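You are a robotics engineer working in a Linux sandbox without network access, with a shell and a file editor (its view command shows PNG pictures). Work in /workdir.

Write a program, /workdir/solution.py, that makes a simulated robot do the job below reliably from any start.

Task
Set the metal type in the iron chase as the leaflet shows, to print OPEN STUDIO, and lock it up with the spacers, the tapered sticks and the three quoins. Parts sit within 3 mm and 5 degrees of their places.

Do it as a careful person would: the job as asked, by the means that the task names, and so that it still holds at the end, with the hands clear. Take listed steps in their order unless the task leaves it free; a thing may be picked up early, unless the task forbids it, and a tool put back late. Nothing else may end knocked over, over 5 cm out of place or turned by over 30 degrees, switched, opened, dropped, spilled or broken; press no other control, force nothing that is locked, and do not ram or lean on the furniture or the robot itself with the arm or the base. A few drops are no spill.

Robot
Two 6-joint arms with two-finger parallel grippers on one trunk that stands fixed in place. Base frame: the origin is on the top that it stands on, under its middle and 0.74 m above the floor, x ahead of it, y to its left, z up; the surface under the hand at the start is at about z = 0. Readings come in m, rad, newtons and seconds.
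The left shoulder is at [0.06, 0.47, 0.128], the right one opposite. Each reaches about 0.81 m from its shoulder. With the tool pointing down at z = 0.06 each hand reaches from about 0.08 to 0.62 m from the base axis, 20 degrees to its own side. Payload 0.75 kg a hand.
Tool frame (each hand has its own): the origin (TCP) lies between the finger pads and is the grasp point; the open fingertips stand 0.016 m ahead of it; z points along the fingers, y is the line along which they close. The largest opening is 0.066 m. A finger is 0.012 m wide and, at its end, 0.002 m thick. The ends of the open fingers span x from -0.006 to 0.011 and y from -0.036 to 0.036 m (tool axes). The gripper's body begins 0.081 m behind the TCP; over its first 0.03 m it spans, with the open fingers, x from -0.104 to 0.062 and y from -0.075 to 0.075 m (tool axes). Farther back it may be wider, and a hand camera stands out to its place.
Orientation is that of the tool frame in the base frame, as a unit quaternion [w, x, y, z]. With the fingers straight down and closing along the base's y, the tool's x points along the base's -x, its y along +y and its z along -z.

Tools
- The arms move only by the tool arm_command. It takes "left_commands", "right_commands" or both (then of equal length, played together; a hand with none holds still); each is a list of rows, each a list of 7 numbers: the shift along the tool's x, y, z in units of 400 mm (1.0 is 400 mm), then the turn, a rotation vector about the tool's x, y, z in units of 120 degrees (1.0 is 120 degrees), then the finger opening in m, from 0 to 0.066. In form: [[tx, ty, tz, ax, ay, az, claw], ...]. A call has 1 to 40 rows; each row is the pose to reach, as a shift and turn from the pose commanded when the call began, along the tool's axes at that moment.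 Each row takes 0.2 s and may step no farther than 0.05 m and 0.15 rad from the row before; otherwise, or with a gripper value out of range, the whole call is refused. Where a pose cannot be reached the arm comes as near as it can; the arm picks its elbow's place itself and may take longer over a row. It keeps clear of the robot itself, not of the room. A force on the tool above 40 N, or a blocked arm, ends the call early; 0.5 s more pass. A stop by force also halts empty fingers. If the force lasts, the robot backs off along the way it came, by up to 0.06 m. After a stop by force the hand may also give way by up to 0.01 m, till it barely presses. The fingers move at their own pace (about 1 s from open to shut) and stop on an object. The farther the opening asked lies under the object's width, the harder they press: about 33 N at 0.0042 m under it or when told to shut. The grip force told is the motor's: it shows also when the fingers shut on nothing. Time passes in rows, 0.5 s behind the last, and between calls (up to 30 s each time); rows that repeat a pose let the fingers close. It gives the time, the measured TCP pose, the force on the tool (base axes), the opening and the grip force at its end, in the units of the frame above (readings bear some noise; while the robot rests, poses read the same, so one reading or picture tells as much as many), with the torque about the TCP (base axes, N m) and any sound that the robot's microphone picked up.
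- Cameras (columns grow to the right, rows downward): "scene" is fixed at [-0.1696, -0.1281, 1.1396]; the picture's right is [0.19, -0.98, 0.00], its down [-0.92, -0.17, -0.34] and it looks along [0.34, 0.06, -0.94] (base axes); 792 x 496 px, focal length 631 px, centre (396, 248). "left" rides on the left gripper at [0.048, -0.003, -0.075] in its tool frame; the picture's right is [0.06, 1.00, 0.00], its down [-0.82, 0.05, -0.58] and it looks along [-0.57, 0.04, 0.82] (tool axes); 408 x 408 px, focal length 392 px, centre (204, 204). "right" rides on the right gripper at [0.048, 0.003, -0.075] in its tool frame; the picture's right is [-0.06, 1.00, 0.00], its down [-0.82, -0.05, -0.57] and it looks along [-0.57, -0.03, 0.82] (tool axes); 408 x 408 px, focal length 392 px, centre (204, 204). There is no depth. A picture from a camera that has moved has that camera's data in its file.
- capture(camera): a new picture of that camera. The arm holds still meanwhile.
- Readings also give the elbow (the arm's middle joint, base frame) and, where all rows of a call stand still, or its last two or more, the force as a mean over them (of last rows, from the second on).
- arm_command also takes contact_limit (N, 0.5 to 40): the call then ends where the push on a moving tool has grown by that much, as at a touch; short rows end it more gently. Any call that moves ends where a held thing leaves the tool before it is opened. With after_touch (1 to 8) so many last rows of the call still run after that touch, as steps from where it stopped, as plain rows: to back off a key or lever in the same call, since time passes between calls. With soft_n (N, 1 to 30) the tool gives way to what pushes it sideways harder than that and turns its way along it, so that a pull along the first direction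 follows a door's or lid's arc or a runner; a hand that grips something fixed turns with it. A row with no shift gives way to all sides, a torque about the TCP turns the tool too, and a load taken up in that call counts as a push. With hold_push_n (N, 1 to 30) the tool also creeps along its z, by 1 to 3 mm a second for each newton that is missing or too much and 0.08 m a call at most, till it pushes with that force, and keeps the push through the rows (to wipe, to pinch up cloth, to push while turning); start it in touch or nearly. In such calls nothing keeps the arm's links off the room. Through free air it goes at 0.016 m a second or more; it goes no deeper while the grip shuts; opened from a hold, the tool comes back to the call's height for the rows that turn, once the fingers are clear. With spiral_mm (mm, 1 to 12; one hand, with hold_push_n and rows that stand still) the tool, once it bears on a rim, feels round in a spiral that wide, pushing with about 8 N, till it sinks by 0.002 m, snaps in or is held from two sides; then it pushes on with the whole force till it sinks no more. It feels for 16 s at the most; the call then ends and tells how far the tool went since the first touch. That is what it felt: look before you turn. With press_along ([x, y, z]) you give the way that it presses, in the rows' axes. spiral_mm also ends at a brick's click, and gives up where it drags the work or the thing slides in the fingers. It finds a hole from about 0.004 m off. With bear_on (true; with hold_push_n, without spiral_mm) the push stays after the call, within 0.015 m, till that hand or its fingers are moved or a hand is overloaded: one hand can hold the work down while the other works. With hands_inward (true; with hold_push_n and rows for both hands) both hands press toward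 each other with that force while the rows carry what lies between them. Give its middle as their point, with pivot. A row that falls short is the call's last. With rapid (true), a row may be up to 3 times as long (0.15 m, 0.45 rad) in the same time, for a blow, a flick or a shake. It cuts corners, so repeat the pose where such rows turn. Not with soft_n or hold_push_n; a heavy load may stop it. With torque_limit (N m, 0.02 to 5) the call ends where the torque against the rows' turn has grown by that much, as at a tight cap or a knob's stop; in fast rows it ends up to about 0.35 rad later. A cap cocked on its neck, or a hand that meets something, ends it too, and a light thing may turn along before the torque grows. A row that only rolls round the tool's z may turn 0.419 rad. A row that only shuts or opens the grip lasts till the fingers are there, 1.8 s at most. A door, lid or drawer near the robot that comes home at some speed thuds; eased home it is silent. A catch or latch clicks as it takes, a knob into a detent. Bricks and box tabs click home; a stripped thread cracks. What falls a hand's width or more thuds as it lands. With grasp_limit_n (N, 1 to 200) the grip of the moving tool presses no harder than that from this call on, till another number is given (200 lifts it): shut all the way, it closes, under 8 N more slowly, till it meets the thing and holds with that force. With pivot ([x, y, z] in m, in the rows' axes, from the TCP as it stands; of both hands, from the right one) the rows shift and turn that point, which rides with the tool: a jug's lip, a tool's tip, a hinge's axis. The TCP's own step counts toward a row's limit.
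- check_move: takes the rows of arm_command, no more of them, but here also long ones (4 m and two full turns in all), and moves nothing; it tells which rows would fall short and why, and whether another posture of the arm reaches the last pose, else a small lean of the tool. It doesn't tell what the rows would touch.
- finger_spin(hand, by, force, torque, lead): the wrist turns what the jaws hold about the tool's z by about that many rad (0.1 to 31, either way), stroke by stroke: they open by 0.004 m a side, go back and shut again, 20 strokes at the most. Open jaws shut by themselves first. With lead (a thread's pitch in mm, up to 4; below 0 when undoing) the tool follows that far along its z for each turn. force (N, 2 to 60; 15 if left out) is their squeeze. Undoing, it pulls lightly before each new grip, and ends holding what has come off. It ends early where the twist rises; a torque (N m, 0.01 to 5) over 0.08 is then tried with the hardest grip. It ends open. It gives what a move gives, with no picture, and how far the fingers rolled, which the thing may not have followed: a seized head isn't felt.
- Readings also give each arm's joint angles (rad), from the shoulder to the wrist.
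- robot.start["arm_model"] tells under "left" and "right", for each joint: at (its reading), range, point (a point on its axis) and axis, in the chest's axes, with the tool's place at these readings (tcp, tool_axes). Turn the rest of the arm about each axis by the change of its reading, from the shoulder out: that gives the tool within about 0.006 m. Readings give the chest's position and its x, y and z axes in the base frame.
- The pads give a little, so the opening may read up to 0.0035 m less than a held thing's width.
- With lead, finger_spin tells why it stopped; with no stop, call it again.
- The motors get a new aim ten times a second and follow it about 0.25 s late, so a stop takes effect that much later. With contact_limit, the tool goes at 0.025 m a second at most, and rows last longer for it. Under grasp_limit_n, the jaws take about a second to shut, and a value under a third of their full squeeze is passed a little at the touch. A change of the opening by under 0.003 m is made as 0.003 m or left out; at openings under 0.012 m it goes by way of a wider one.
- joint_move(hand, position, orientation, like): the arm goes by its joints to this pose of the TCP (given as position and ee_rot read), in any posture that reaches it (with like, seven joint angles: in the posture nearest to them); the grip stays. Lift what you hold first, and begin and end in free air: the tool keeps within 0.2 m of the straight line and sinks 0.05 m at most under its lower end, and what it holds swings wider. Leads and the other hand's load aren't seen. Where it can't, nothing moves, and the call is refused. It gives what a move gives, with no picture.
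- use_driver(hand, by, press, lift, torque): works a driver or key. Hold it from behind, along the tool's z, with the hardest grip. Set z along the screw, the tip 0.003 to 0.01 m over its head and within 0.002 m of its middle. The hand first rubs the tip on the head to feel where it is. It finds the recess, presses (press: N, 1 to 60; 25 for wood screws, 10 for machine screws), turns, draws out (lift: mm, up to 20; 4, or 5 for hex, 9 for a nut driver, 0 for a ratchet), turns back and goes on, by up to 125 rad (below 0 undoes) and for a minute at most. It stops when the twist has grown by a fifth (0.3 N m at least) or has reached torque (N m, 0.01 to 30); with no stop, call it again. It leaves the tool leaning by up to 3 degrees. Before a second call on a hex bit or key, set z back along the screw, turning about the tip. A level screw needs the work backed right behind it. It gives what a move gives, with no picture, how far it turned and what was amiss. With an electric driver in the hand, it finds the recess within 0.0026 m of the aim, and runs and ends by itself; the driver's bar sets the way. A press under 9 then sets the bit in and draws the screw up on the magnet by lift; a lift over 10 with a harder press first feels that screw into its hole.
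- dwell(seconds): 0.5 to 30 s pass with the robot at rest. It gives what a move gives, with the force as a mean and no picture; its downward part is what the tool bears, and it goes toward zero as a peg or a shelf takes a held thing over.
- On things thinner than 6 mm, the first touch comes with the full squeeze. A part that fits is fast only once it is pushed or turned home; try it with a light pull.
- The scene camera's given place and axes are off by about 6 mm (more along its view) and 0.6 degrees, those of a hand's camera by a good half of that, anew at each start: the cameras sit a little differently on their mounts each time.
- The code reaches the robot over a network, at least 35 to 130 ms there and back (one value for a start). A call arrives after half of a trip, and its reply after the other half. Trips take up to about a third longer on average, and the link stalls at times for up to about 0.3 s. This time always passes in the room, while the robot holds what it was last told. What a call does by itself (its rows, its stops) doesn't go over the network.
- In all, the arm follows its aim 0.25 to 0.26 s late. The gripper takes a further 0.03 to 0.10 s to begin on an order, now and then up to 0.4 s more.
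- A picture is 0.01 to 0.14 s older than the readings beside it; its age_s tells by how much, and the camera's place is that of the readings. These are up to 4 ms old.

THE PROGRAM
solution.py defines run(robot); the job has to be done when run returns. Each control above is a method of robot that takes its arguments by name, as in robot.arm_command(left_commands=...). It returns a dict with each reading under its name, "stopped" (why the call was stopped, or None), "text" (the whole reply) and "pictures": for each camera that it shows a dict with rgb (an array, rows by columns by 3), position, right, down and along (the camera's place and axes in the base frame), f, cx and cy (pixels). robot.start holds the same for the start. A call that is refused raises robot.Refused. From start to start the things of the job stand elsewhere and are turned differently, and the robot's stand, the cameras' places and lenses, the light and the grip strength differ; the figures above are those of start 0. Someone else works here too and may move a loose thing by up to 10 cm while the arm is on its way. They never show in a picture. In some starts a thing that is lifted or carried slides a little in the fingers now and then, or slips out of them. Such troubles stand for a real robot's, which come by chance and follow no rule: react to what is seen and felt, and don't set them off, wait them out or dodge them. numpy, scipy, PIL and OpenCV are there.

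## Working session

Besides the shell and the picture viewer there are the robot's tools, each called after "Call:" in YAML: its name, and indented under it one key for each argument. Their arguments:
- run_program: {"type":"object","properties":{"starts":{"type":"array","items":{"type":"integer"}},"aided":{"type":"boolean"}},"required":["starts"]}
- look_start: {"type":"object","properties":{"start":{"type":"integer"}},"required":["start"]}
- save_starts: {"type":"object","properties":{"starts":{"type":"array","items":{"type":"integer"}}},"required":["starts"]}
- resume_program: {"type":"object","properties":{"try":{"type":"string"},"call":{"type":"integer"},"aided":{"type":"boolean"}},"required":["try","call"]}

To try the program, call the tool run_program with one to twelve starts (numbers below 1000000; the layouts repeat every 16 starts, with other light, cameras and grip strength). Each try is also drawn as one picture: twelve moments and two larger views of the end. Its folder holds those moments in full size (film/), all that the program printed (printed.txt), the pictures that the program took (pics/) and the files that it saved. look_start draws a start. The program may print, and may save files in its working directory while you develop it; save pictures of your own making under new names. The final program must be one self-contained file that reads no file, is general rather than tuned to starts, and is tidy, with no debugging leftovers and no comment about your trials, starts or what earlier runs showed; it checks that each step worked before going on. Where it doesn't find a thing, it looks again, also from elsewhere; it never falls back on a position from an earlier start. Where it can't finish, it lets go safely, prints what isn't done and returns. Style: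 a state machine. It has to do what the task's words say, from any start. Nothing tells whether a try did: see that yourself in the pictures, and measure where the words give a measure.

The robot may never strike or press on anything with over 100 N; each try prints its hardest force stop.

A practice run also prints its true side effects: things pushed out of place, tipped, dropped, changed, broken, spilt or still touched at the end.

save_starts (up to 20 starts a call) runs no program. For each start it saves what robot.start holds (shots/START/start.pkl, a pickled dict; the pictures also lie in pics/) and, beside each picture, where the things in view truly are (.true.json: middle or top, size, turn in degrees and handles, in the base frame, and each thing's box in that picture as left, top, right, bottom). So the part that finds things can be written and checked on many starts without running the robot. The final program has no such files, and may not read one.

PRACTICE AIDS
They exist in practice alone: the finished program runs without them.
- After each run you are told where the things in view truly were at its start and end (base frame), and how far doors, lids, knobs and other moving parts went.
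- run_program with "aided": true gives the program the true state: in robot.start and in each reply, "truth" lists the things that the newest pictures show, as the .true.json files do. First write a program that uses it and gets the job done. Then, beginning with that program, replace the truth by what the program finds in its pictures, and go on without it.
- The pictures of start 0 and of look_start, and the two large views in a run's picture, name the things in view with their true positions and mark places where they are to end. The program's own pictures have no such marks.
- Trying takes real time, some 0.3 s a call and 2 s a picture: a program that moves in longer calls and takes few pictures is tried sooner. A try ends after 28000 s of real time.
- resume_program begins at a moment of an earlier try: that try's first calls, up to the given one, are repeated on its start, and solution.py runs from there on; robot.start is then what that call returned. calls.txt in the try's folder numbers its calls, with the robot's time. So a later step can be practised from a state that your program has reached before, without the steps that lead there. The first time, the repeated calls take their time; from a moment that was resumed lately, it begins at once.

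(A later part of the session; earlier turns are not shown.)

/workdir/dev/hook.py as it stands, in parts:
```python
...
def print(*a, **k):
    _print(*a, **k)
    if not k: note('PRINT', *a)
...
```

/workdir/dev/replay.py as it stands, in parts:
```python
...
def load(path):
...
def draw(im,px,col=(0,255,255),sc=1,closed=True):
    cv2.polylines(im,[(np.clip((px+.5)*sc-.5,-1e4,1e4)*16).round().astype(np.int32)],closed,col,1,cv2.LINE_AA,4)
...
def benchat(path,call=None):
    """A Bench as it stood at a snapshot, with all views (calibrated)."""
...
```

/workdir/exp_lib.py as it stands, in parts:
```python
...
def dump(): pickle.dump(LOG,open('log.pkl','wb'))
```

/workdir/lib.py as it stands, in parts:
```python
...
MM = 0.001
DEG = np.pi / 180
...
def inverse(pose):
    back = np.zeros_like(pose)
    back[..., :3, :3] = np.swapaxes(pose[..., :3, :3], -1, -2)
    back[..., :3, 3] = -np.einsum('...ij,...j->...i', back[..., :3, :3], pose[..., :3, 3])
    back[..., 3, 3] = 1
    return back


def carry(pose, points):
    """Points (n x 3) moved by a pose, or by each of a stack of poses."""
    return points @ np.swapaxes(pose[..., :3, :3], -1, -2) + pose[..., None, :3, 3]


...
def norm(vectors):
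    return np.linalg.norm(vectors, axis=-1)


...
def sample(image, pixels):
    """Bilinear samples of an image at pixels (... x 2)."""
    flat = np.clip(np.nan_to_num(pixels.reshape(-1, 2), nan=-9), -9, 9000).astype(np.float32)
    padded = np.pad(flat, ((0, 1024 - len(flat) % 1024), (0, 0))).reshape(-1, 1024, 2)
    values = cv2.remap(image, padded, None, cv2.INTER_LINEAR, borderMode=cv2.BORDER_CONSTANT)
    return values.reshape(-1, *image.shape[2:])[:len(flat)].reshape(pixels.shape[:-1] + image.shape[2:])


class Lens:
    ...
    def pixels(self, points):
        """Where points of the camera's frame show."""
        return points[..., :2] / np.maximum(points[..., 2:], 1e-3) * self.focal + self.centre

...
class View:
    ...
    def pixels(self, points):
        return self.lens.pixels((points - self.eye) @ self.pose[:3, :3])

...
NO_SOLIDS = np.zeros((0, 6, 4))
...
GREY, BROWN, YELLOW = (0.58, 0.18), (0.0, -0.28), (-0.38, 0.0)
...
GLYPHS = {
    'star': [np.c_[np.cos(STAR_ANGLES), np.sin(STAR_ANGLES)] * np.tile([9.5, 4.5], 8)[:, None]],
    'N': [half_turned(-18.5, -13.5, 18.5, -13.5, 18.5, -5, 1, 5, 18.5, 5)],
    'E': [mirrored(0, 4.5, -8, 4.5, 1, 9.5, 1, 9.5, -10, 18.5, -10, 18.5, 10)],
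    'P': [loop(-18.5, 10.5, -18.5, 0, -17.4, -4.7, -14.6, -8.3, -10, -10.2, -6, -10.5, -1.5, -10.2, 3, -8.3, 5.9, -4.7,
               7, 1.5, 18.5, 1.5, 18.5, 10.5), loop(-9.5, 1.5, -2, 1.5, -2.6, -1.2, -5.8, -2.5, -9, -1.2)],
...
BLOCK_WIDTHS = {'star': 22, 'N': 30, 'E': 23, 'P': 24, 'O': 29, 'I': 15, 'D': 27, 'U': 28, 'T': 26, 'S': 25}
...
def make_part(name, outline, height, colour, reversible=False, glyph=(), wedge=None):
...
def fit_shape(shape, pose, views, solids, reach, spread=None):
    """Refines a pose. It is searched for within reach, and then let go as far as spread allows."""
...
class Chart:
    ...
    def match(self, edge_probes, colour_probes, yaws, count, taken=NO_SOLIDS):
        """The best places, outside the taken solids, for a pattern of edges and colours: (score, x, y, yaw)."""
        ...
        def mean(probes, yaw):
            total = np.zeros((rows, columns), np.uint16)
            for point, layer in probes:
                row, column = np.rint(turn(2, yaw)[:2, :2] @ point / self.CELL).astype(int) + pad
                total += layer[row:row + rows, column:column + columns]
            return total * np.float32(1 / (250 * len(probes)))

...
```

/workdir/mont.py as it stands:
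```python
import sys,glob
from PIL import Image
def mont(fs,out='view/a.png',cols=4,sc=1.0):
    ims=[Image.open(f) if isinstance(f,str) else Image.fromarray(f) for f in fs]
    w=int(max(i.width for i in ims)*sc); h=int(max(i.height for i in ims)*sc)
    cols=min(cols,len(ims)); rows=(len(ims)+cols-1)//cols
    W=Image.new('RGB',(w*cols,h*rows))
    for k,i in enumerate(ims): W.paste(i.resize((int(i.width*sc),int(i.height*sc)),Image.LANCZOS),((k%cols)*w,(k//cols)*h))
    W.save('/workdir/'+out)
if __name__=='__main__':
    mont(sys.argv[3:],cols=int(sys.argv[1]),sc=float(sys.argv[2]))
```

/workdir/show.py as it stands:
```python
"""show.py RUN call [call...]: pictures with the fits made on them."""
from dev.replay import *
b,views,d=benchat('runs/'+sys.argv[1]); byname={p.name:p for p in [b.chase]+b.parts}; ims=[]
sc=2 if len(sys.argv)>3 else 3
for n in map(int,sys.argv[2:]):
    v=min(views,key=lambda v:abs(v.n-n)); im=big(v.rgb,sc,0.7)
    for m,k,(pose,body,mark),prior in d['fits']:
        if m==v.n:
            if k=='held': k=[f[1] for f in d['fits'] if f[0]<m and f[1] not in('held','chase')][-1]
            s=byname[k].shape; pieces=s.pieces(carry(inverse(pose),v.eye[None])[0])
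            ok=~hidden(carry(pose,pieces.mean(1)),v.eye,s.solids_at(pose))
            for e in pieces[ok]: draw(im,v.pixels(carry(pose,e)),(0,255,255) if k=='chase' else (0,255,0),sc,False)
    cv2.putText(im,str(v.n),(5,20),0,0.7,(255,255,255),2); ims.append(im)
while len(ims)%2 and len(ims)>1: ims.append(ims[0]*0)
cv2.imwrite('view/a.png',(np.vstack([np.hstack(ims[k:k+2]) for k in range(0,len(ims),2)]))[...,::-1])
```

View /workdir/view/a.png

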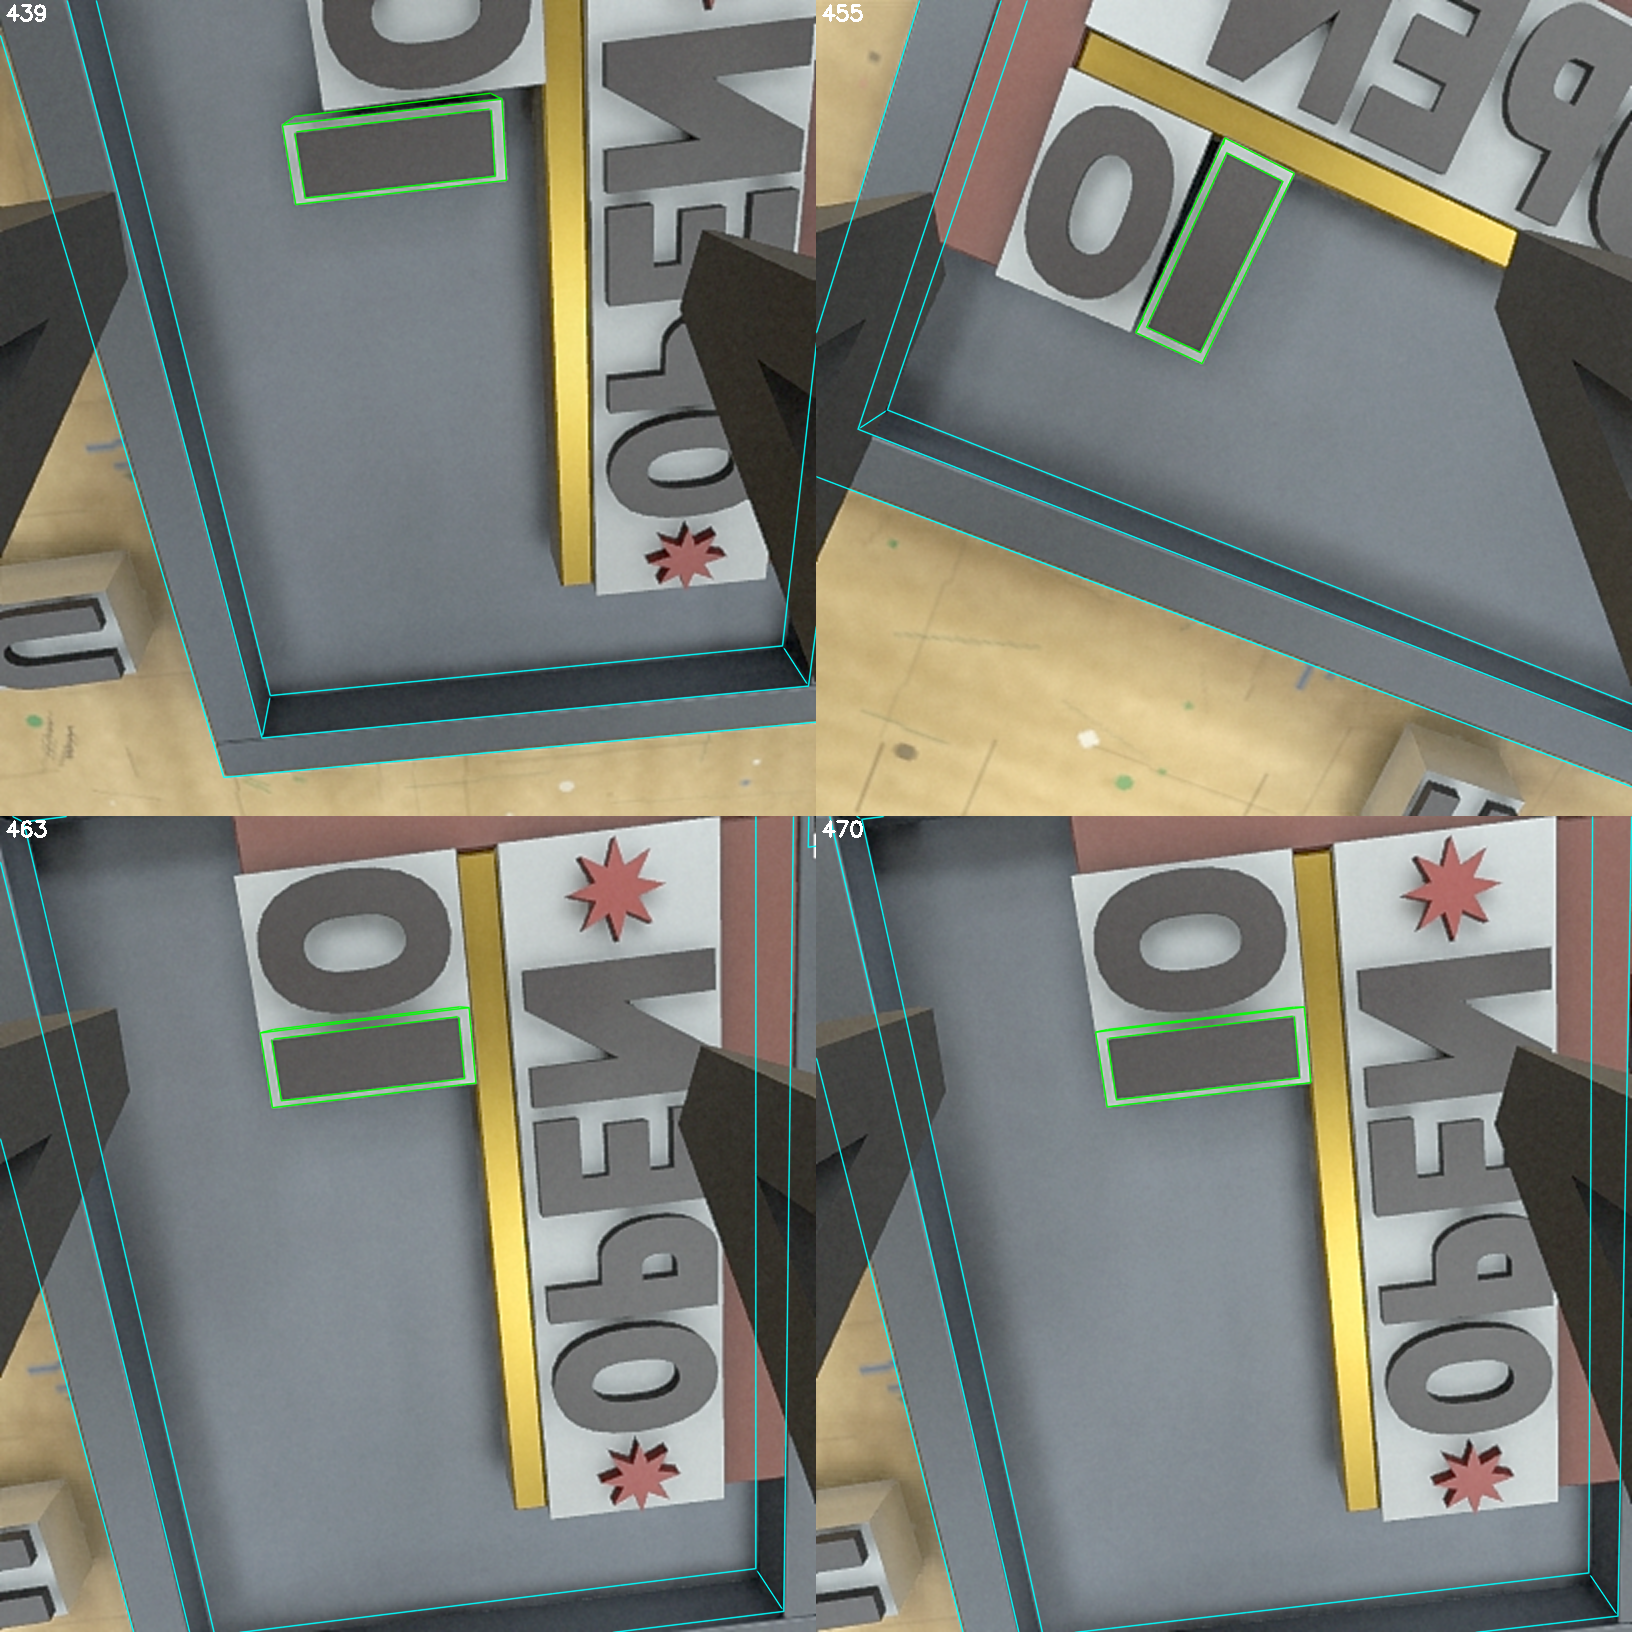

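```bash
cd /workdir && grep -a -A12 "plan short spacer" runs/019_start8/log.txt | head -14 | cut -c1-140; echo; grep -a -A14 "plan S block" runs/019_start8/log.txt | cut -c1-140; echo;  grep -a -A14 "plan long stick" runs/019_start3/log.txt | head -16| cut -c1-140; echo; grep -a -A200 "plan green" runs/019_start7/log.txt | grep -a "plan\|offset\|pushed\|chase"| cut -c1-100 | head -70
```

```text
71 plan short spacer left cost0.7 w17 lean0 
74 short spacer b0.91 mnan d[ 0.  -0.2  0. ][-0.  0. -0.] sd0.27 0.9953
79 grip l miss[-0.4 -0.5  4.3] F[ 0.2 -8.7  3.7] w16.5 0.017
82 held b0.90 mnan d[-0.1 -0.1  0.1][ 0.  -0.4  0.3] sd1.34 l miss[ 1.3 -1.3  3.7] F[  7.  -12.2  -4. ] w16.5
82 chase b0.38 mnan d[-0.6 -0.5  0. ][-0.   0.   0.3] sd0.89
82 PRINT Trouble: the chase is not where it was.
86 held b0.91 mnan d[-0.1 -0.1 -0.2][0.  0.4 0.4] sd1.27 l miss[ 1.2 -0.8  2.9] F[-2.3 12.4 -2.6] w16.5
86 room 3.5
90 over l miss[-0.5  0.3  0.8] F[  2.9 -15.8  -3.8] w16.5
91 down l miss[-1.4 -0.6 -0.9] F[-0.2 -1.3  0.9] w16.5
92 slid l miss[-1.4 -0.8 -1. ] F[ 0.6 -0.6  0.7] w16.5
99 plan short spacer left cost0.7 w17 lean0 
102 short spacer b0.90 mnan d[ 0.1 -1.6  0. ][0.  0.  0.3] sd0.28 0.9979
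105 grip l miss[-0.5 -0.1  0.7] F[-0.3 -0.6  5.9] w16.5 0.017

549 plan S block left cost3.6 w25 lean30 
553 S block b0.94 m0.66 d[-0.1  0.5  0. ][0.  0.  0.4] sd0.09 0.9776
556 grip l miss[ 0.8 -1.1  1.7] F[-0.7  0.3  2.3] w24.4 0.025
561 held b0.90 m0.65 d[-0.5 -0.1  1.1][-0.   2.8 -0.3] sd0.64 l miss[ 3.3 -0.4  4.6] F[-3.  15.2 -1.7] w24.4
561 chase b0.86 mnan d[-0.3  1.  -0. ][ 0.  0. -0.] sd0.68
561 room 3.5
566 over l miss[-1.7 -1.3  1.2] F[  4.7 -21.   -4. ] w24.4
567 down l miss[-1.3  0.3 -9.9] F[-3.  13.8 -1.6] w24.4
567 PRINT Trouble: the S block met something on its way down: None.
567 PRINT Trouble: a pose is out of reach.
567 PRINT Trouble: a pose is out of reach.
567 PRINT Trouble: a pose is out of reach.
567 PRINT Trouble: a pose is out of reach.
567 PRINT Trouble: a pose is out of reach.
567 PRINT Trouble: a pose is out of reach.

649 plan long stick right cost2.8 w21 lean10 
651 long stick b0.86 mnan d[-0. -0. -0.][ 0.   0.  -0.4] sd0.55 0.9775
658 grip r miss[-0.6 -1.   1.2] F[0.8 0.7 6.6] w21.3 0.02141
662 held b0.94 mnan d[-0.2 -0.9 -2.9][-0.4 -0.1 -0.2] sd2.05 r miss[1.2 1.2 1.5] F[ -4.5 -15.4  -4.5] w21.0
662 chase b0.86 mnan d[-0.8 -0.4 -0. ][-0.  0. -0.] sd0.74
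662 room 2
666 over r miss[ 0.7 -0.1  0.6] F[ 0.6  2.5 -1. ] w21.0
667 down r miss[ 0.7  1.6 -9.7] F[-0.4  0.9 16.1] w21.0
667 PRINT Trouble: the long stick met something on its way down: None.
671 held b0.88 mnan d[-0.1 -1.8 -4.9][-5.5 -0.1 -0.2] sd2.08 r miss[0.6 1.7 5.6] F[11.6 12.4 -4.4] w21.0
671 room 3.5
676 over r miss[-0.9 -0.4 -4.4] F[-2.  -2.7 -1.3] w21.0
677 down r miss[ 0.8  1.4 -2.9] F[0.1 0.2 1. ] w21.0
678 slid r miss[ 1.1  1.1 -1.8] F[-1.4 -0.3  0.1] w21.0
680 plan long stick right cost2.4 w21 lean0 
683 long stick b0.68 mnan d[ 0.9 -0.  -0. ][ 0.   0.  -0.3] sd0.34 0.9894

620 plan green quoin right cost1.0 w36 lean10 
629 chase b0.58 mnan d[0.1 0.6 0. ][ 0.   0.  -0.2] sd0.67
640 chase b0.69 mnan d[ 0.5 -0.5 -0. ][ 0.  -0.   0.2] sd0.54
640 offset mean[ 9.5 -0.4] max[ 9.5 -0.3]
643 pushed r miss[-0.3  3.2  0.5] F[-11.8 -14.1  -0.2] w0.0 0.09845
647 chase b0.79 mnan d[-0.1  0.2 -0. ][-0.   0.   0.1] sd0.37
647 offset mean[ 0.4 -0.2] max[ 0.4 -0.2]
647 plan red quoin right cost0.8 w36 lean10 
657 chase b0.74 mnan d[-0.2  0.   0. ][ 0.   0.  -0.1] sd1.80
666 chase b0.80 m0.97 d[-0.6 -0.3  0. ][-0.  -0.  -0.1] sd0.20
666 offset mean[-1.3 21.5] max[-1.  21.6]
669 pushed r miss[-5.9  2.2 -1.2] F[ 7.5 10.6 -2.1] w0.0 3.186
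673 chase b0.94 mnan d[ 0.6  0.4 -0. ][-0.   0.  -0.1] sd0.39
673 offset mean[-0.2  3.1] max[-0.1  3.1]
676 pushed r miss[-6.8  2.5 -0.7] F[ 8.9 11.8 -3.8] w0.0 2.655
680 chase b0.92 mnan d[0.  0.6 0. ][-0.  0. -0.] sd0.40
680 offset mean[-0.1  2.5] max[-0.1  2.5]
684 pushed r miss[-7.8  2.3  0.2] F[ 9.8 11.6 -2.8] w0.0 2.1
688 chase b0.94 mnan d[-0.2 -0.4 -0. ][-0.   0.   0.1] sd0.39
688 offset mean[-0.2  2.2] max[-0.1  2.3]
691 pushed r miss[-9.   4.4 -0.2] F[10.2  9.5 -3.7] w0.0 2.145
695 chase b0.92 mnan d[ 0.2 -0.7 -0. ][-0.  0. -0.] sd0.40
695 offset mean[-0.4  2.8] max[-0.2  2.9]
700 pushed r miss[-11.4   2.2  -1.3] F[11.6 12.5 -2.8] w0.0 2.613
704 chase b0.93 mnan d[ 0.1  0.8 -0. ][ 0.  0. -0.] sd0.39
704 offset mean[-0.1  2. ] max[-0.1  2. ]
707 chase b0.93 mnan d[-0.3  0.2 -0. ][-0.  0. -0.] sd0.40
707 offset mean[-0.1  2. ] max[-0.  2.]
710 chase b0.94 mnan d[ 0.4  0.2 -0. ][-0.   0.   0.1] sd0.39
710 offset mean[-0.3  1.6] max[-0.2  1.7]
710 plan blue quoin right cost0.3 w36 lean0 
719 chase b0.79 mnan d[-0.3 -0.9 -0. ][-0.  -0.  -0.1] sd0.32
730 chase b0.83 mnan d[ 0.6  0.  -0. ][-0.  -0.   0.2] sd0.27
730 offset mean[-0.5  8.3] max[-0.4  8.4]
733 pushed r miss[-5.8  1.9 -1. ] F[11.8 11.2 -2.8] w0.0 3.034
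737 chase b0.86 mnan d[-0.7  0.1 -0. ][-0.   0.  -0.1] sd0.40
737 offset mean[-0.5  3.2] max[-0.5  3.2]
741 pushed r miss[-7.   1.6 -0.4] F[12.  10.7 -2.5] w0.0 2.635
745 chase b0.93 mnan d[ 0.1  0.1 -0. ][-0.   0.  -0.1] sd0.36
745 offset mean[-0.4  2.8] max[-0.3  2.9]
750 pushed r miss[-7.9  1.6  0.5] F[13.4 11.  -4.8] w0.0 2.097
754 chase b0.85 mnan d[-0.1  0.3 -0. ][-0.   0.  -0.1] sd0.38
754 offset mean[-0.5  1.9] max[-0.4  1.9]
757 pushed r miss[-8.9  4.9 -1.2] F[11.1  8.1 -4.7] w0.0 2.107
761 chase b0.85 mnan d[-0.2  0.  -0. ][-0.  0.  0.] sd0.37
761 offset mean[-0.3  1.9] max[-0.1  2.2]
764 pushed r miss[-9.8  5.5 -1.2] F[13.3 11.9 -3.3] w0.0 1.629
768 chase b0.86 mnan d[ 0.  -0.1 -0. ][-0.  0.  0.] sd0.37
768 offset mean[-0.4  1.8] max[-0.4  1.8]
771 chase b0.86 mnan d[ 0.1 -0.1 -0. ][-0.  0.  0.] sd0.38
771 offset mean[-0.5  1.7] max[-0.4  1.8]
```

```bash
cd /workdir && python3 show.py 019_start8 82 561 && cp view/a.png view/b.png && python3 mont.py 2 0.8 runs/019_start8/film/11* runs/019_start7/film/11* && python3 -c "
import cv2,numpy as np
a=cv2.imread('view/a.png');b=cv2.imread('view/b.png');b=cv2.resize(b,(a.shape[1],b.shape[0]*a.shape[1]//b.shape[1]));cv2.imwrite('view/a.png',np.vstack([a,b]))"
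```

```text
(no output)
```

View /workdir/view/a.png

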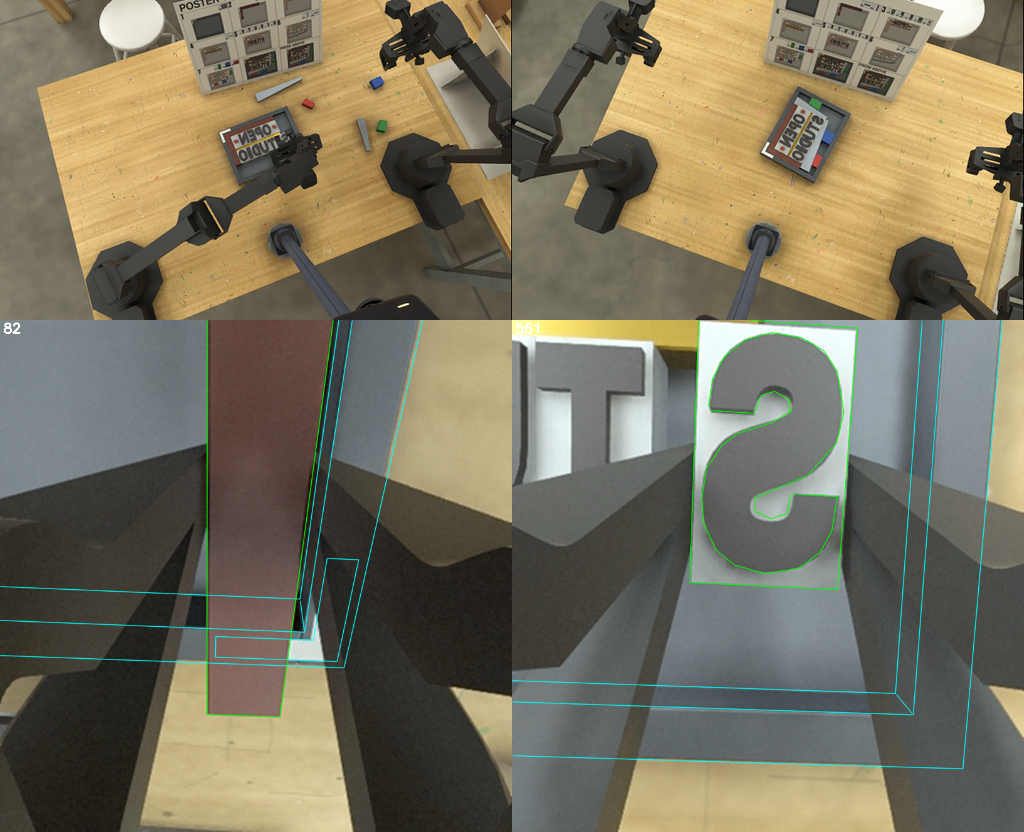

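```bash
cd /workdir && grep -a -A200 "plan short stick" runs/019_start7/log.txt | grep -a "plan\|offset\|push\|room"| cut -c1-110 | head -24; cat > t.py <<'E'
from dev.replay import *
import glob
rows=[]
for r in sorted(glob.glob('runs/01[79]_start*')):
    try: d=pickle.load(open(r+'/rec.pkl','rb'))
    except: continue
    for l in open(r+'/log.txt',errors='ignore'):
        m=re.match(r'(\d+) (over|down|behind|grip) (l|r) miss\[(.*?)\] F\[(.*?)\]',l)
        if m:
            h={'l':'left','r':'right'}[m[3]]; rep=d['rec'][int(m[1])][2]
            rows.append((m[2],rep[h+'_joint angles'][3],*map(float,m[4].split()),*map(float,m[5].split())))
for k in ('over','down','behind','grip'):
    a=np.array([x[1:] for x in rows if x[0]==k])
    for lo,hi in ((0,.8),(.8,1),(1,1.2),(1.2,1.5),(1.5,2),(2,3)):
        s=a[(a[:,0]>lo)&(a[:,0]<=hi)]
        if len(s): print(k,lo,hi,len(s),'xy rms %.1f max %.1f'%(np.sqrt((s[:,1:3]**2).sum(1).mean()),norm(s[:,1:3]).max()),'z mean %.1f sd %.1f min %.1f max %.1f'%(s[:,3].mean(),s[:,3].std(),s[:,3].min(),s[:,3].max()),'Fz %.1f %.1f'%(s[:,6].min(),s[:,6].max()))
E
python3 t.py; python3 show.py 019_start7 666 710 730 771
```

```text
556 plan short stick right cost1.3 w19 lean10 
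565 room 3.342
576 offset mean[-0.3 12.8] max[-0.2 13.3]
576 push 1 right cost6.0 lean0 face[ -0.4 -14.    0. ] way[-13.9   2. ]
585 pushed r miss[-4.9  3.6  0.9] F[14.5 14.3 -0.3] w0.0 0.4123
589 offset mean[1.  1.3] max[1.7 3.6]
589 push 1 right cost4.7 lean14 face[ 2.3 -4.9  0.5] way[-4.8  2.6]
592 pushed r miss[-3.7  2.9 -0.6] F[14.6 16.9 -0.7] w0.0 -2.387
596 offset mean[ 0.5 -0.1] max[ 0.6 -0. ]
596 plan long stick right cost2.1 w21 lean0 
604 room 2.441
613 offset mean[11.7  0.3] max[11.8  0.3]
613 push 0 right cost5.2 lean0 face[ 0.3 12.7 -0. ] way[ 1.9 12.6]
616 pushed r miss[-0.6  3.8 -1. ] F[ -7.3 -13.5   3. ] w0.0 -1.397
620 offset mean[ 0.7 -0. ] max[ 0.7 -0. ]
620 plan green quoin right cost1.0 w36 lean10 
629 room 3.423
640 offset mean[ 9.5 -0.4] max[ 9.5 -0.3]
640 push 0 right cost1.1 lean5 face[13.9  0.3  1.3] way[ 2.6 13.7]
643 pushed r miss[-0.3  3.2  0.5] F[-11.8 -14.1  -0.2] w0.0 0.09845
647 offset mean[ 0.4 -0.2] max[ 0.4 -0.2]
647 plan red quoin right cost0.8 w36 lean10 
657 room 2.921
666 offset mean[-1.3 21.5] max[-1.  21.6]
over 0 0.8 22 xy rms 1.1 max 2.1 z mean 0.2 sd 2.0 min -4.4 max 2.9 Fz -7.6 1.5
over 0.8 1 68 xy rms 1.1 max 2.4 z mean 0.5 sd 1.7 min -5.4 max 3.4 Fz -8.1 2.5
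over 1 1.2 55 xy rms 0.8 max 2.2 z mean 0.8 sd 1.4 min -3.2 max 2.9 Fz -9.2 3.3
over 1.2 1.5 68 xy rms 1.1 max 2.2 z mean 0.7 sd 1.3 min -2.3 max 2.9 Fz -8.9 3.0
over 1.5 2 35 xy rms 0.6 max 1.1 z mean 1.0 sd 0.9 min -1.4 max 2.7 Fz -8.5 2.7
over 2 3 1 xy rms 0.7 max 0.7 z mean -1.0 sd 0.0 min -1.0 max -1.0 Fz -6.4 -6.4
down 0 0.8 11 xy rms 1.2 max 2.2 z mean -0.4 sd 3.1 min -9.9 max 1.7 Fz -2.1 6.1
down 0.8 1 60 xy rms 1.4 max 2.8 z mean -0.6 sd 2.1 min -9.7 max 2.4 Fz -0.9 16.1
down 1 1.2 66 xy rms 1.2 max 2.3 z mean 0.0 sd 1.5 min -5.3 max 2.5 Fz -1.1 4.9
down 1.2 1.5 70 xy rms 1.2 max 3.7 z mean -0.2 sd 1.5 min -4.4 max 2.3 Fz -1.6 7.3
down 1.5 2 40 xy rms 1.2 max 2.3 z mean 0.2 sd 1.2 min -2.5 max 1.9 Fz 0.3 6.8
down 2 3 2 xy rms 1.0 max 1.3 z mean 0.6 sd 0.3 min 0.2 max 0.9 Fz 2.5 4.6
behind 0 0.8 8 xy rms 1.7 max 2.7 z mean 1.5 sd 1.5 min -0.7 max 3.9 Fz 2.2 6.9
behind 0.8 1 86 xy rms 1.1 max 4.0 z mean 0.1 sd 1.0 min -1.7 max 3.4 Fz 1.8 4.1
behind 1 1.2 68 xy rms 1.2 max 2.7 z mean -0.1 sd 1.0 min -3.0 max 2.5 Fz 1.9 4.5
behind 1.2 1.5 96 xy rms 1.1 max 3.0 z mean -0.2 sd 0.9 min -2.6 max 2.8 Fz 1.8 4.4
behind 1.5 2 80 xy rms 1.1 max 3.4 z mean -0.1 sd 0.9 min -2.5 max 3.2 Fz 0.7 4.5
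behind 2 3 2 xy rms 1.1 max 1.4 z mean 1.5 sd 0.2 min 1.4 max 1.7 Fz 3.7 4.5
grip 0.8 1 16 xy rms 1.2 max 2.1 z mean 1.8 sd 1.8 min -2.4 max 4.5 Fz 0.0 8.6
grip 1 1.2 6 xy rms 1.0 max 1.7 z mean 0.8 sd 1.6 min -1.5 max 2.9 Fz -0.4 8.8
grip 1.2 1.5 23 xy rms 1.1 max 1.8 z mean 0.7 sd 1.0 min -2.2 max 2.4 Fz -0.4 6.6
grip 1.5 2 73 xy rms 0.9 max 1.7 z mean 0.7 sd 0.8 min -1.3 max 2.5 Fz -0.1 10.0
grip 2 3 135 xy rms 1.0 max 1.8 z mean 0.4 sd 0.7 min -0.9 max 2.5 Fz -0.1 10.4
```

View /workdir/view/a.png

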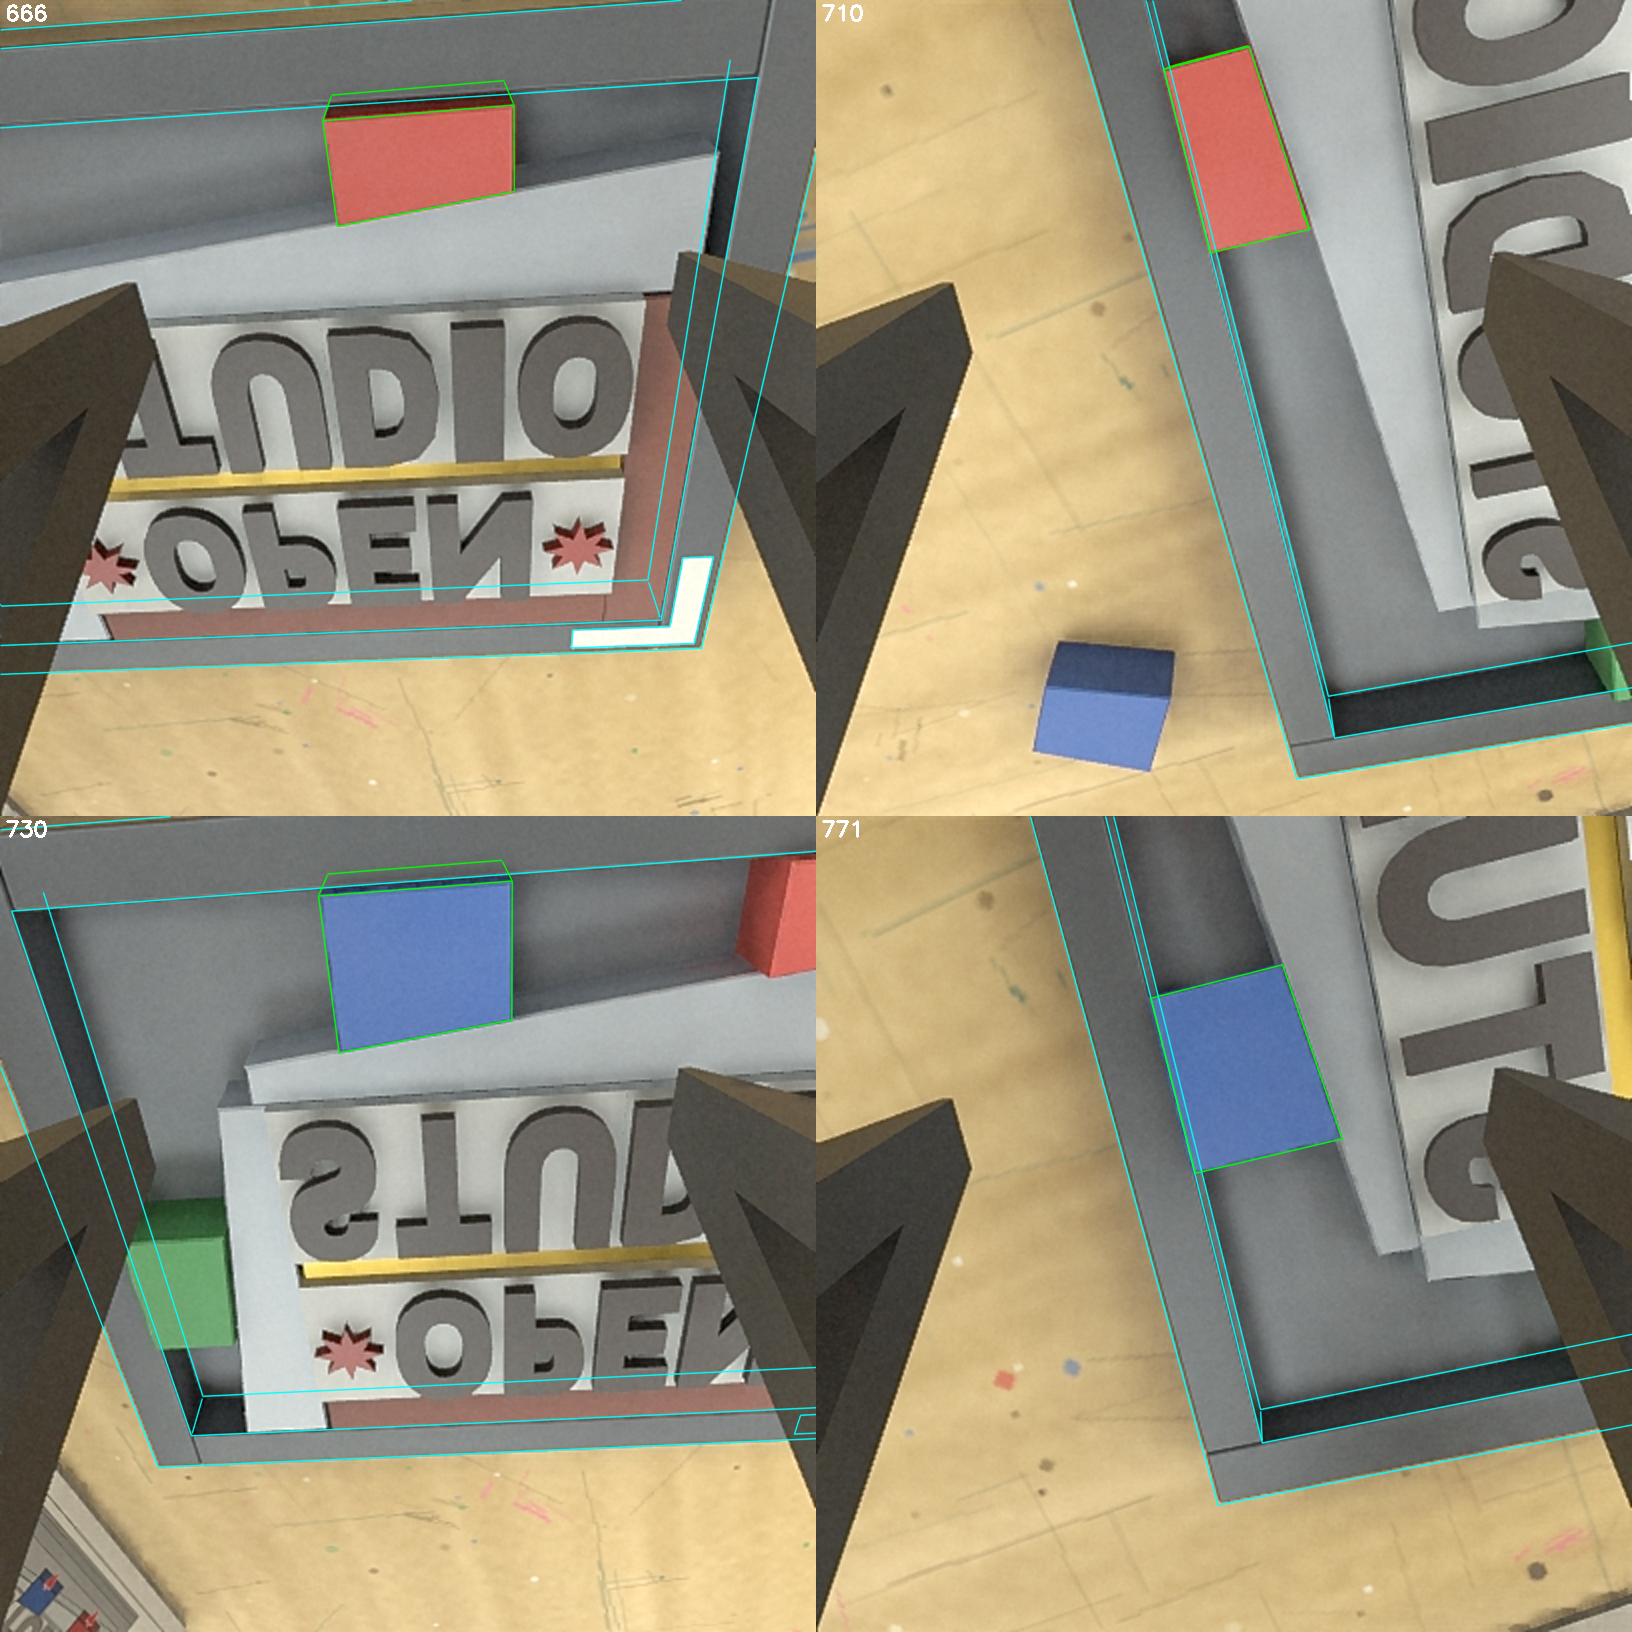

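```bash
cd /workdir
cat > dev/glyph.py <<'E'
"""Average top views of each glyph, from close-ups on the table."""
import sys; sys.path.insert(0,'/workdir')
from dev.replay import *
import glob
cell=0.1*MM; X,Y=np.meshgrid(np.arange(-230,231)*cell,np.arange(-170,171)*cell,indexing='ij'); acc={}
for r in sorted(glob.glob('runs/01[79]_start*')):
    try: b,views,d=benchat(r)
    except FileNotFoundError: continue
    byname={p.name:p for p in b.parts}; vs={v.n:v for v in views}
    for n,k,(pose,body,mark),prior in d['fits']:
        if 'block' in k and pose[2,3]<4*MM and body>0.7:
            v=vs[n]; s=byname[k].shape
            bare=make_part('x',s.outline/MM,20,GREY).shape
            f=fit_shape(bare,pose,[v],NO_SOLIDS,np.r_[.3*MM,.3*MM,0,0,0,.5*DEG])
            P=carry(f.pose,np.stack([X,Y,X*0+23*MM],-1).reshape(-1,3)); px=v.pixels(P)
            if sample(v.room,px[::97]).min()<3: continue
            im=sample(v.smooth,px).reshape(*X.shape,3); e=carry(inverse(f.pose),v.eye[None])[0]
            acc.setdefault(k,[]).append((im.astype(np.float16),e[:2]/e[2]))
pickle.dump(acc,open('view/glyphs.pkl','wb')); print({k:len(v) for k,v in acc.items()})
E
time python3 dev/glyph.py
```

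```text
{'star block': 21, 'N block': 14, 'E block': 15, 'O block': 24, 'I block': 13, 'D block': 11, 'U block': 9, 'T block': 9, 'S block': 9, 'P block': 5}
real	0m13.323s
user	0m14.814s
sys	0m2.028s
```

```bash
cd /workdir && cat > t.py <<'E'
from dev.replay import *
acc=pickle.load(open('view/glyphs.pkl','rb')); ims=[]; out={}
for k,items in acc.items():
    g=k.split()[0]; L=[]
    mask=np.zeros((461,341),np.uint8)
    cv2.fillPoly(mask,[(l[:,::-1]*10+(170,230)).round().astype(np.int32) for l in GLYPHS[g]],1)
    inner=cv2.erode(mask,np.ones((15,15)))>0
    w=BLOCK_WIDTHS[g]; body=np.zeros_like(mask); body[230-205:230+205,170-w*5+5:170+w*5-5]=1
    outer=(body>0)&(cv2.dilate(mask,np.ones((11,11)))==0)
    for im,e in items:
        x=im[...,1].astype(np.float32); lo,hi=np.median(x[inner]),np.percentile(x[outer],70)
        L.append(np.clip((x-lo)/(hi-lo),0,1))
    m=np.percentile(L,80,axis=0); out[g]=m
    im=cv2.cvtColor((m*200+30).astype(np.uint8),cv2.COLOR_GRAY2RGB)
    for l in GLYPHS[g]: draw(im,l[:,::-1]*10+(170,230),(255,0,0))
    ims.append(im)
pickle.dump(out,open('view/glyphmaps.pkl','wb'))
cv2.imwrite('view/a.png',np.vstack([np.hstack(ims[:5]),np.hstack(ims[5:])])[...,::-1])
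E
python3 t.py
```

```text
(no output)
```

View /workdir/view/a.png

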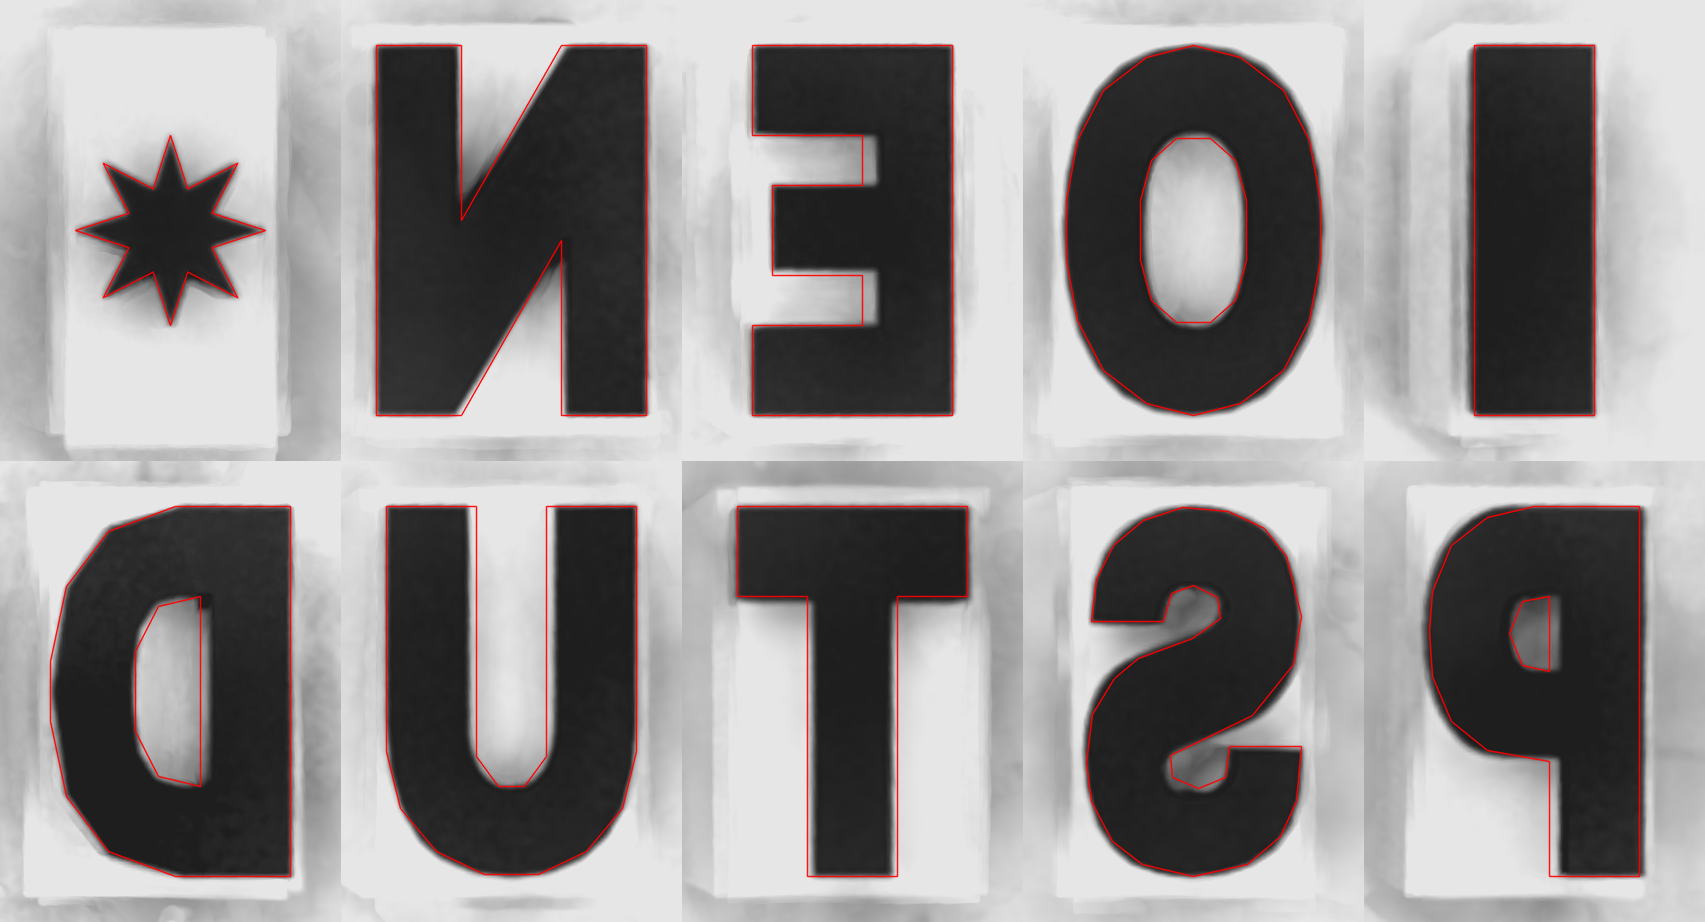

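```bash
cd /workdir && cat > t.py <<'E'
from dev.replay import *
from scipy.ndimage import maximum_filter
M=pickle.load(open('view/glyphmaps.pkl','rb'))
for g,m in M.items():
    t=(m<0.5*maximum_filter(m,13).clip(0.25,1)).astype(np.uint8)
    cs,h=cv2.findContours(t,cv2.RETR_CCOMP,cv2.CHAIN_APPROX_NONE)
    for c in cs:
        if cv2.contourArea(c)>1500:
            p=(cv2.approxPolyDP(c,2.6,True)[:,0,::-1]-(230,170))/10
            if abs(p).max()<19.5: print(g,' '.join('%.1f,%.1f'%tuple(q) for q in p))
E
python3 t.py
```

```text
star -8.8,0.0 -4.3,-1.8 -6.4,-6.3 -1.7,-4.4 -0.1,-8.8 2.1,-4.4 6.5,-6.4 4.8,-1.9 5.7,-1.2 9.3,-0.1 8.6,0.5 5.4,1.5 5.0,2.1 5.7,3.7 5.6,4.4 6.5,5.8 6.4,6.4 1.7,4.4 0.2,8.7 -0.2,8.6 -1.8,4.4 -6.4,6.4 -4.4,1.7
N -18.4,-13.3 -13.8,-13.7 18.2,-13.4 18.5,-11.1 18.3,-5.6 4.8,3.0 4.1,3.7 4.3,4.0 3.1,5.0 6.1,5.4 18.3,5.5 18.4,13.4 -18.2,13.5 -18.5,13.0 -18.3,5.6 -8.4,-0.6 -3.3,-5.0 -5.1,-5.4 -18.3,-5.4
E -18.3,-9.7 -9.7,-9.7 -9.5,1.7 -9.0,2.4 -5.0,2.5 -4.5,2.1 -4.3,-8.0 3.8,-7.9 4.0,2.0 5.2,2.5 8.8,2.5 9.4,2.1 9.8,-9.9 18.3,-10.0 18.3,9.9 -18.3,9.9
O -18.5,-0.3 -18.1,-3.3 -16.6,-6.8 -13.6,-9.8 -10.5,-11.4 -5.5,-12.6 0.1,-13.0 5.5,-12.6 9.7,-11.6 13.9,-9.5 16.5,-6.9 17.8,-4.3 18.4,0.9 18.0,3.7 16.6,6.7 13.2,10.0 10.5,11.4 6.6,12.4 -0.4,13.0 -6.1,12.5 -10.1,11.5 -13.9,9.6 -16.3,7.2 -17.6,4.7
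O -9.7,0.0 -9.5,1.7 -7.8,3.6 -5.7,4.5 -2.2,5.0 2.4,5.0 6.3,4.3 8.5,3.0 9.7,1.0 9.5,-1.5 7.9,-3.4 5.6,-4.4 1.9,-4.9 -2.9,-4.8 -7.0,-3.9 -8.9,-2.5
I -18.5,-5.5 -17.5,-6.4 17.9,-6.4 18.5,-5.7 18.4,5.8 -18.3,5.9
D -16.5,-5.9 -10.9,-10.0 -9.1,-10.6 0.8,-11.8 10.7,-10.2 16.1,-6.5 16.6,-5.7 18.6,1.5 18.4,12.0 -18.2,11.9 -18.5,1.2
D -9.4,0.6 -9.4,2.4 -8.2,2.8 -7.7,3.9 7.9,3.8 9.1,3.2 9.5,1.9 9.4,0.4 8.3,-1.8 6.1,-3.1 2.1,-3.7 -1.9,-3.7 -6.2,-3.1 -8.8,-1.3
U -18.5,12.3 -18.3,4.4 4.8,4.2 8.2,2.9 9.3,1.6 9.6,0.0 9.5,-1.3 8.1,-3.0 4.9,-4.2 -18.3,-4.4 -18.3,-12.4 2.5,-12.5 7.1,-12.2 12.8,-10.4 15.0,-9.0 16.6,-7.1 18.2,-3.1 18.5,-0.7 18.2,3.2 16.4,7.4 14.3,9.6 12.3,10.8 8.1,12.0 4.3,12.4
T -18.4,-11.4 -9.3,-11.6 -9.0,-4.4 -8.6,-4.0 18.3,-3.8 18.5,3.5 18.2,3.9 -8.5,4.0 -8.9,4.4 -8.8,9.5 -9.3,11.6 -18.2,11.6 -18.5,11.0
S -18.5,-0.7 -17.4,-5.1 -15.4,-7.7 -13.9,-8.8 -11.2,-9.8 -7.0,-10.2 -6.8,-3.2 -9.0,-2.7 -10.4,-1.3 -10.0,1.9 -9.2,2.6 -7.7,2.6 -6.3,1.5 -3.7,-5.4 -2.4,-7.7 -1.2,-8.9 1.3,-10.2 6.1,-10.9 11.6,-10.1 13.2,-9.6 15.4,-8.2 17.6,-5.2 18.4,-2.2 18.5,0.4 17.4,5.5 15.9,7.9 13.3,9.8 9.7,10.7 5.9,10.8 5.7,2.4 6.1,3.6 7.4,3.5 9.0,2.9 10.1,1.3 9.8,-2.0 8.5,-2.8 7.2,-2.8 5.7,-1.4 2.7,6.3 0.7,8.5 -2.7,10.2 -8.6,10.5 -13.2,9.5 -16.2,7.2 -18.0,3.6
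P -17.9,-5.1 -15.2,-8.5 -11.2,-10.4 -4.9,-11.0 1.1,-9.9 4.7,-7.6 6.1,-5.5 6.6,-3.2 6.6,2.0 7.0,2.5 18.3,2.6 18.4,10.8 -18.2,10.9 -18.5,-2.7
P -9.6,2.1 -8.9,2.6 -2.5,2.5 -2.1,2.0 -2.2,-0.7 -3.3,-1.9 -4.1,-2.2 -7.2,-2.4 -8.5,-2.0 -9.3,-1.1 -9.1,-0.2
```

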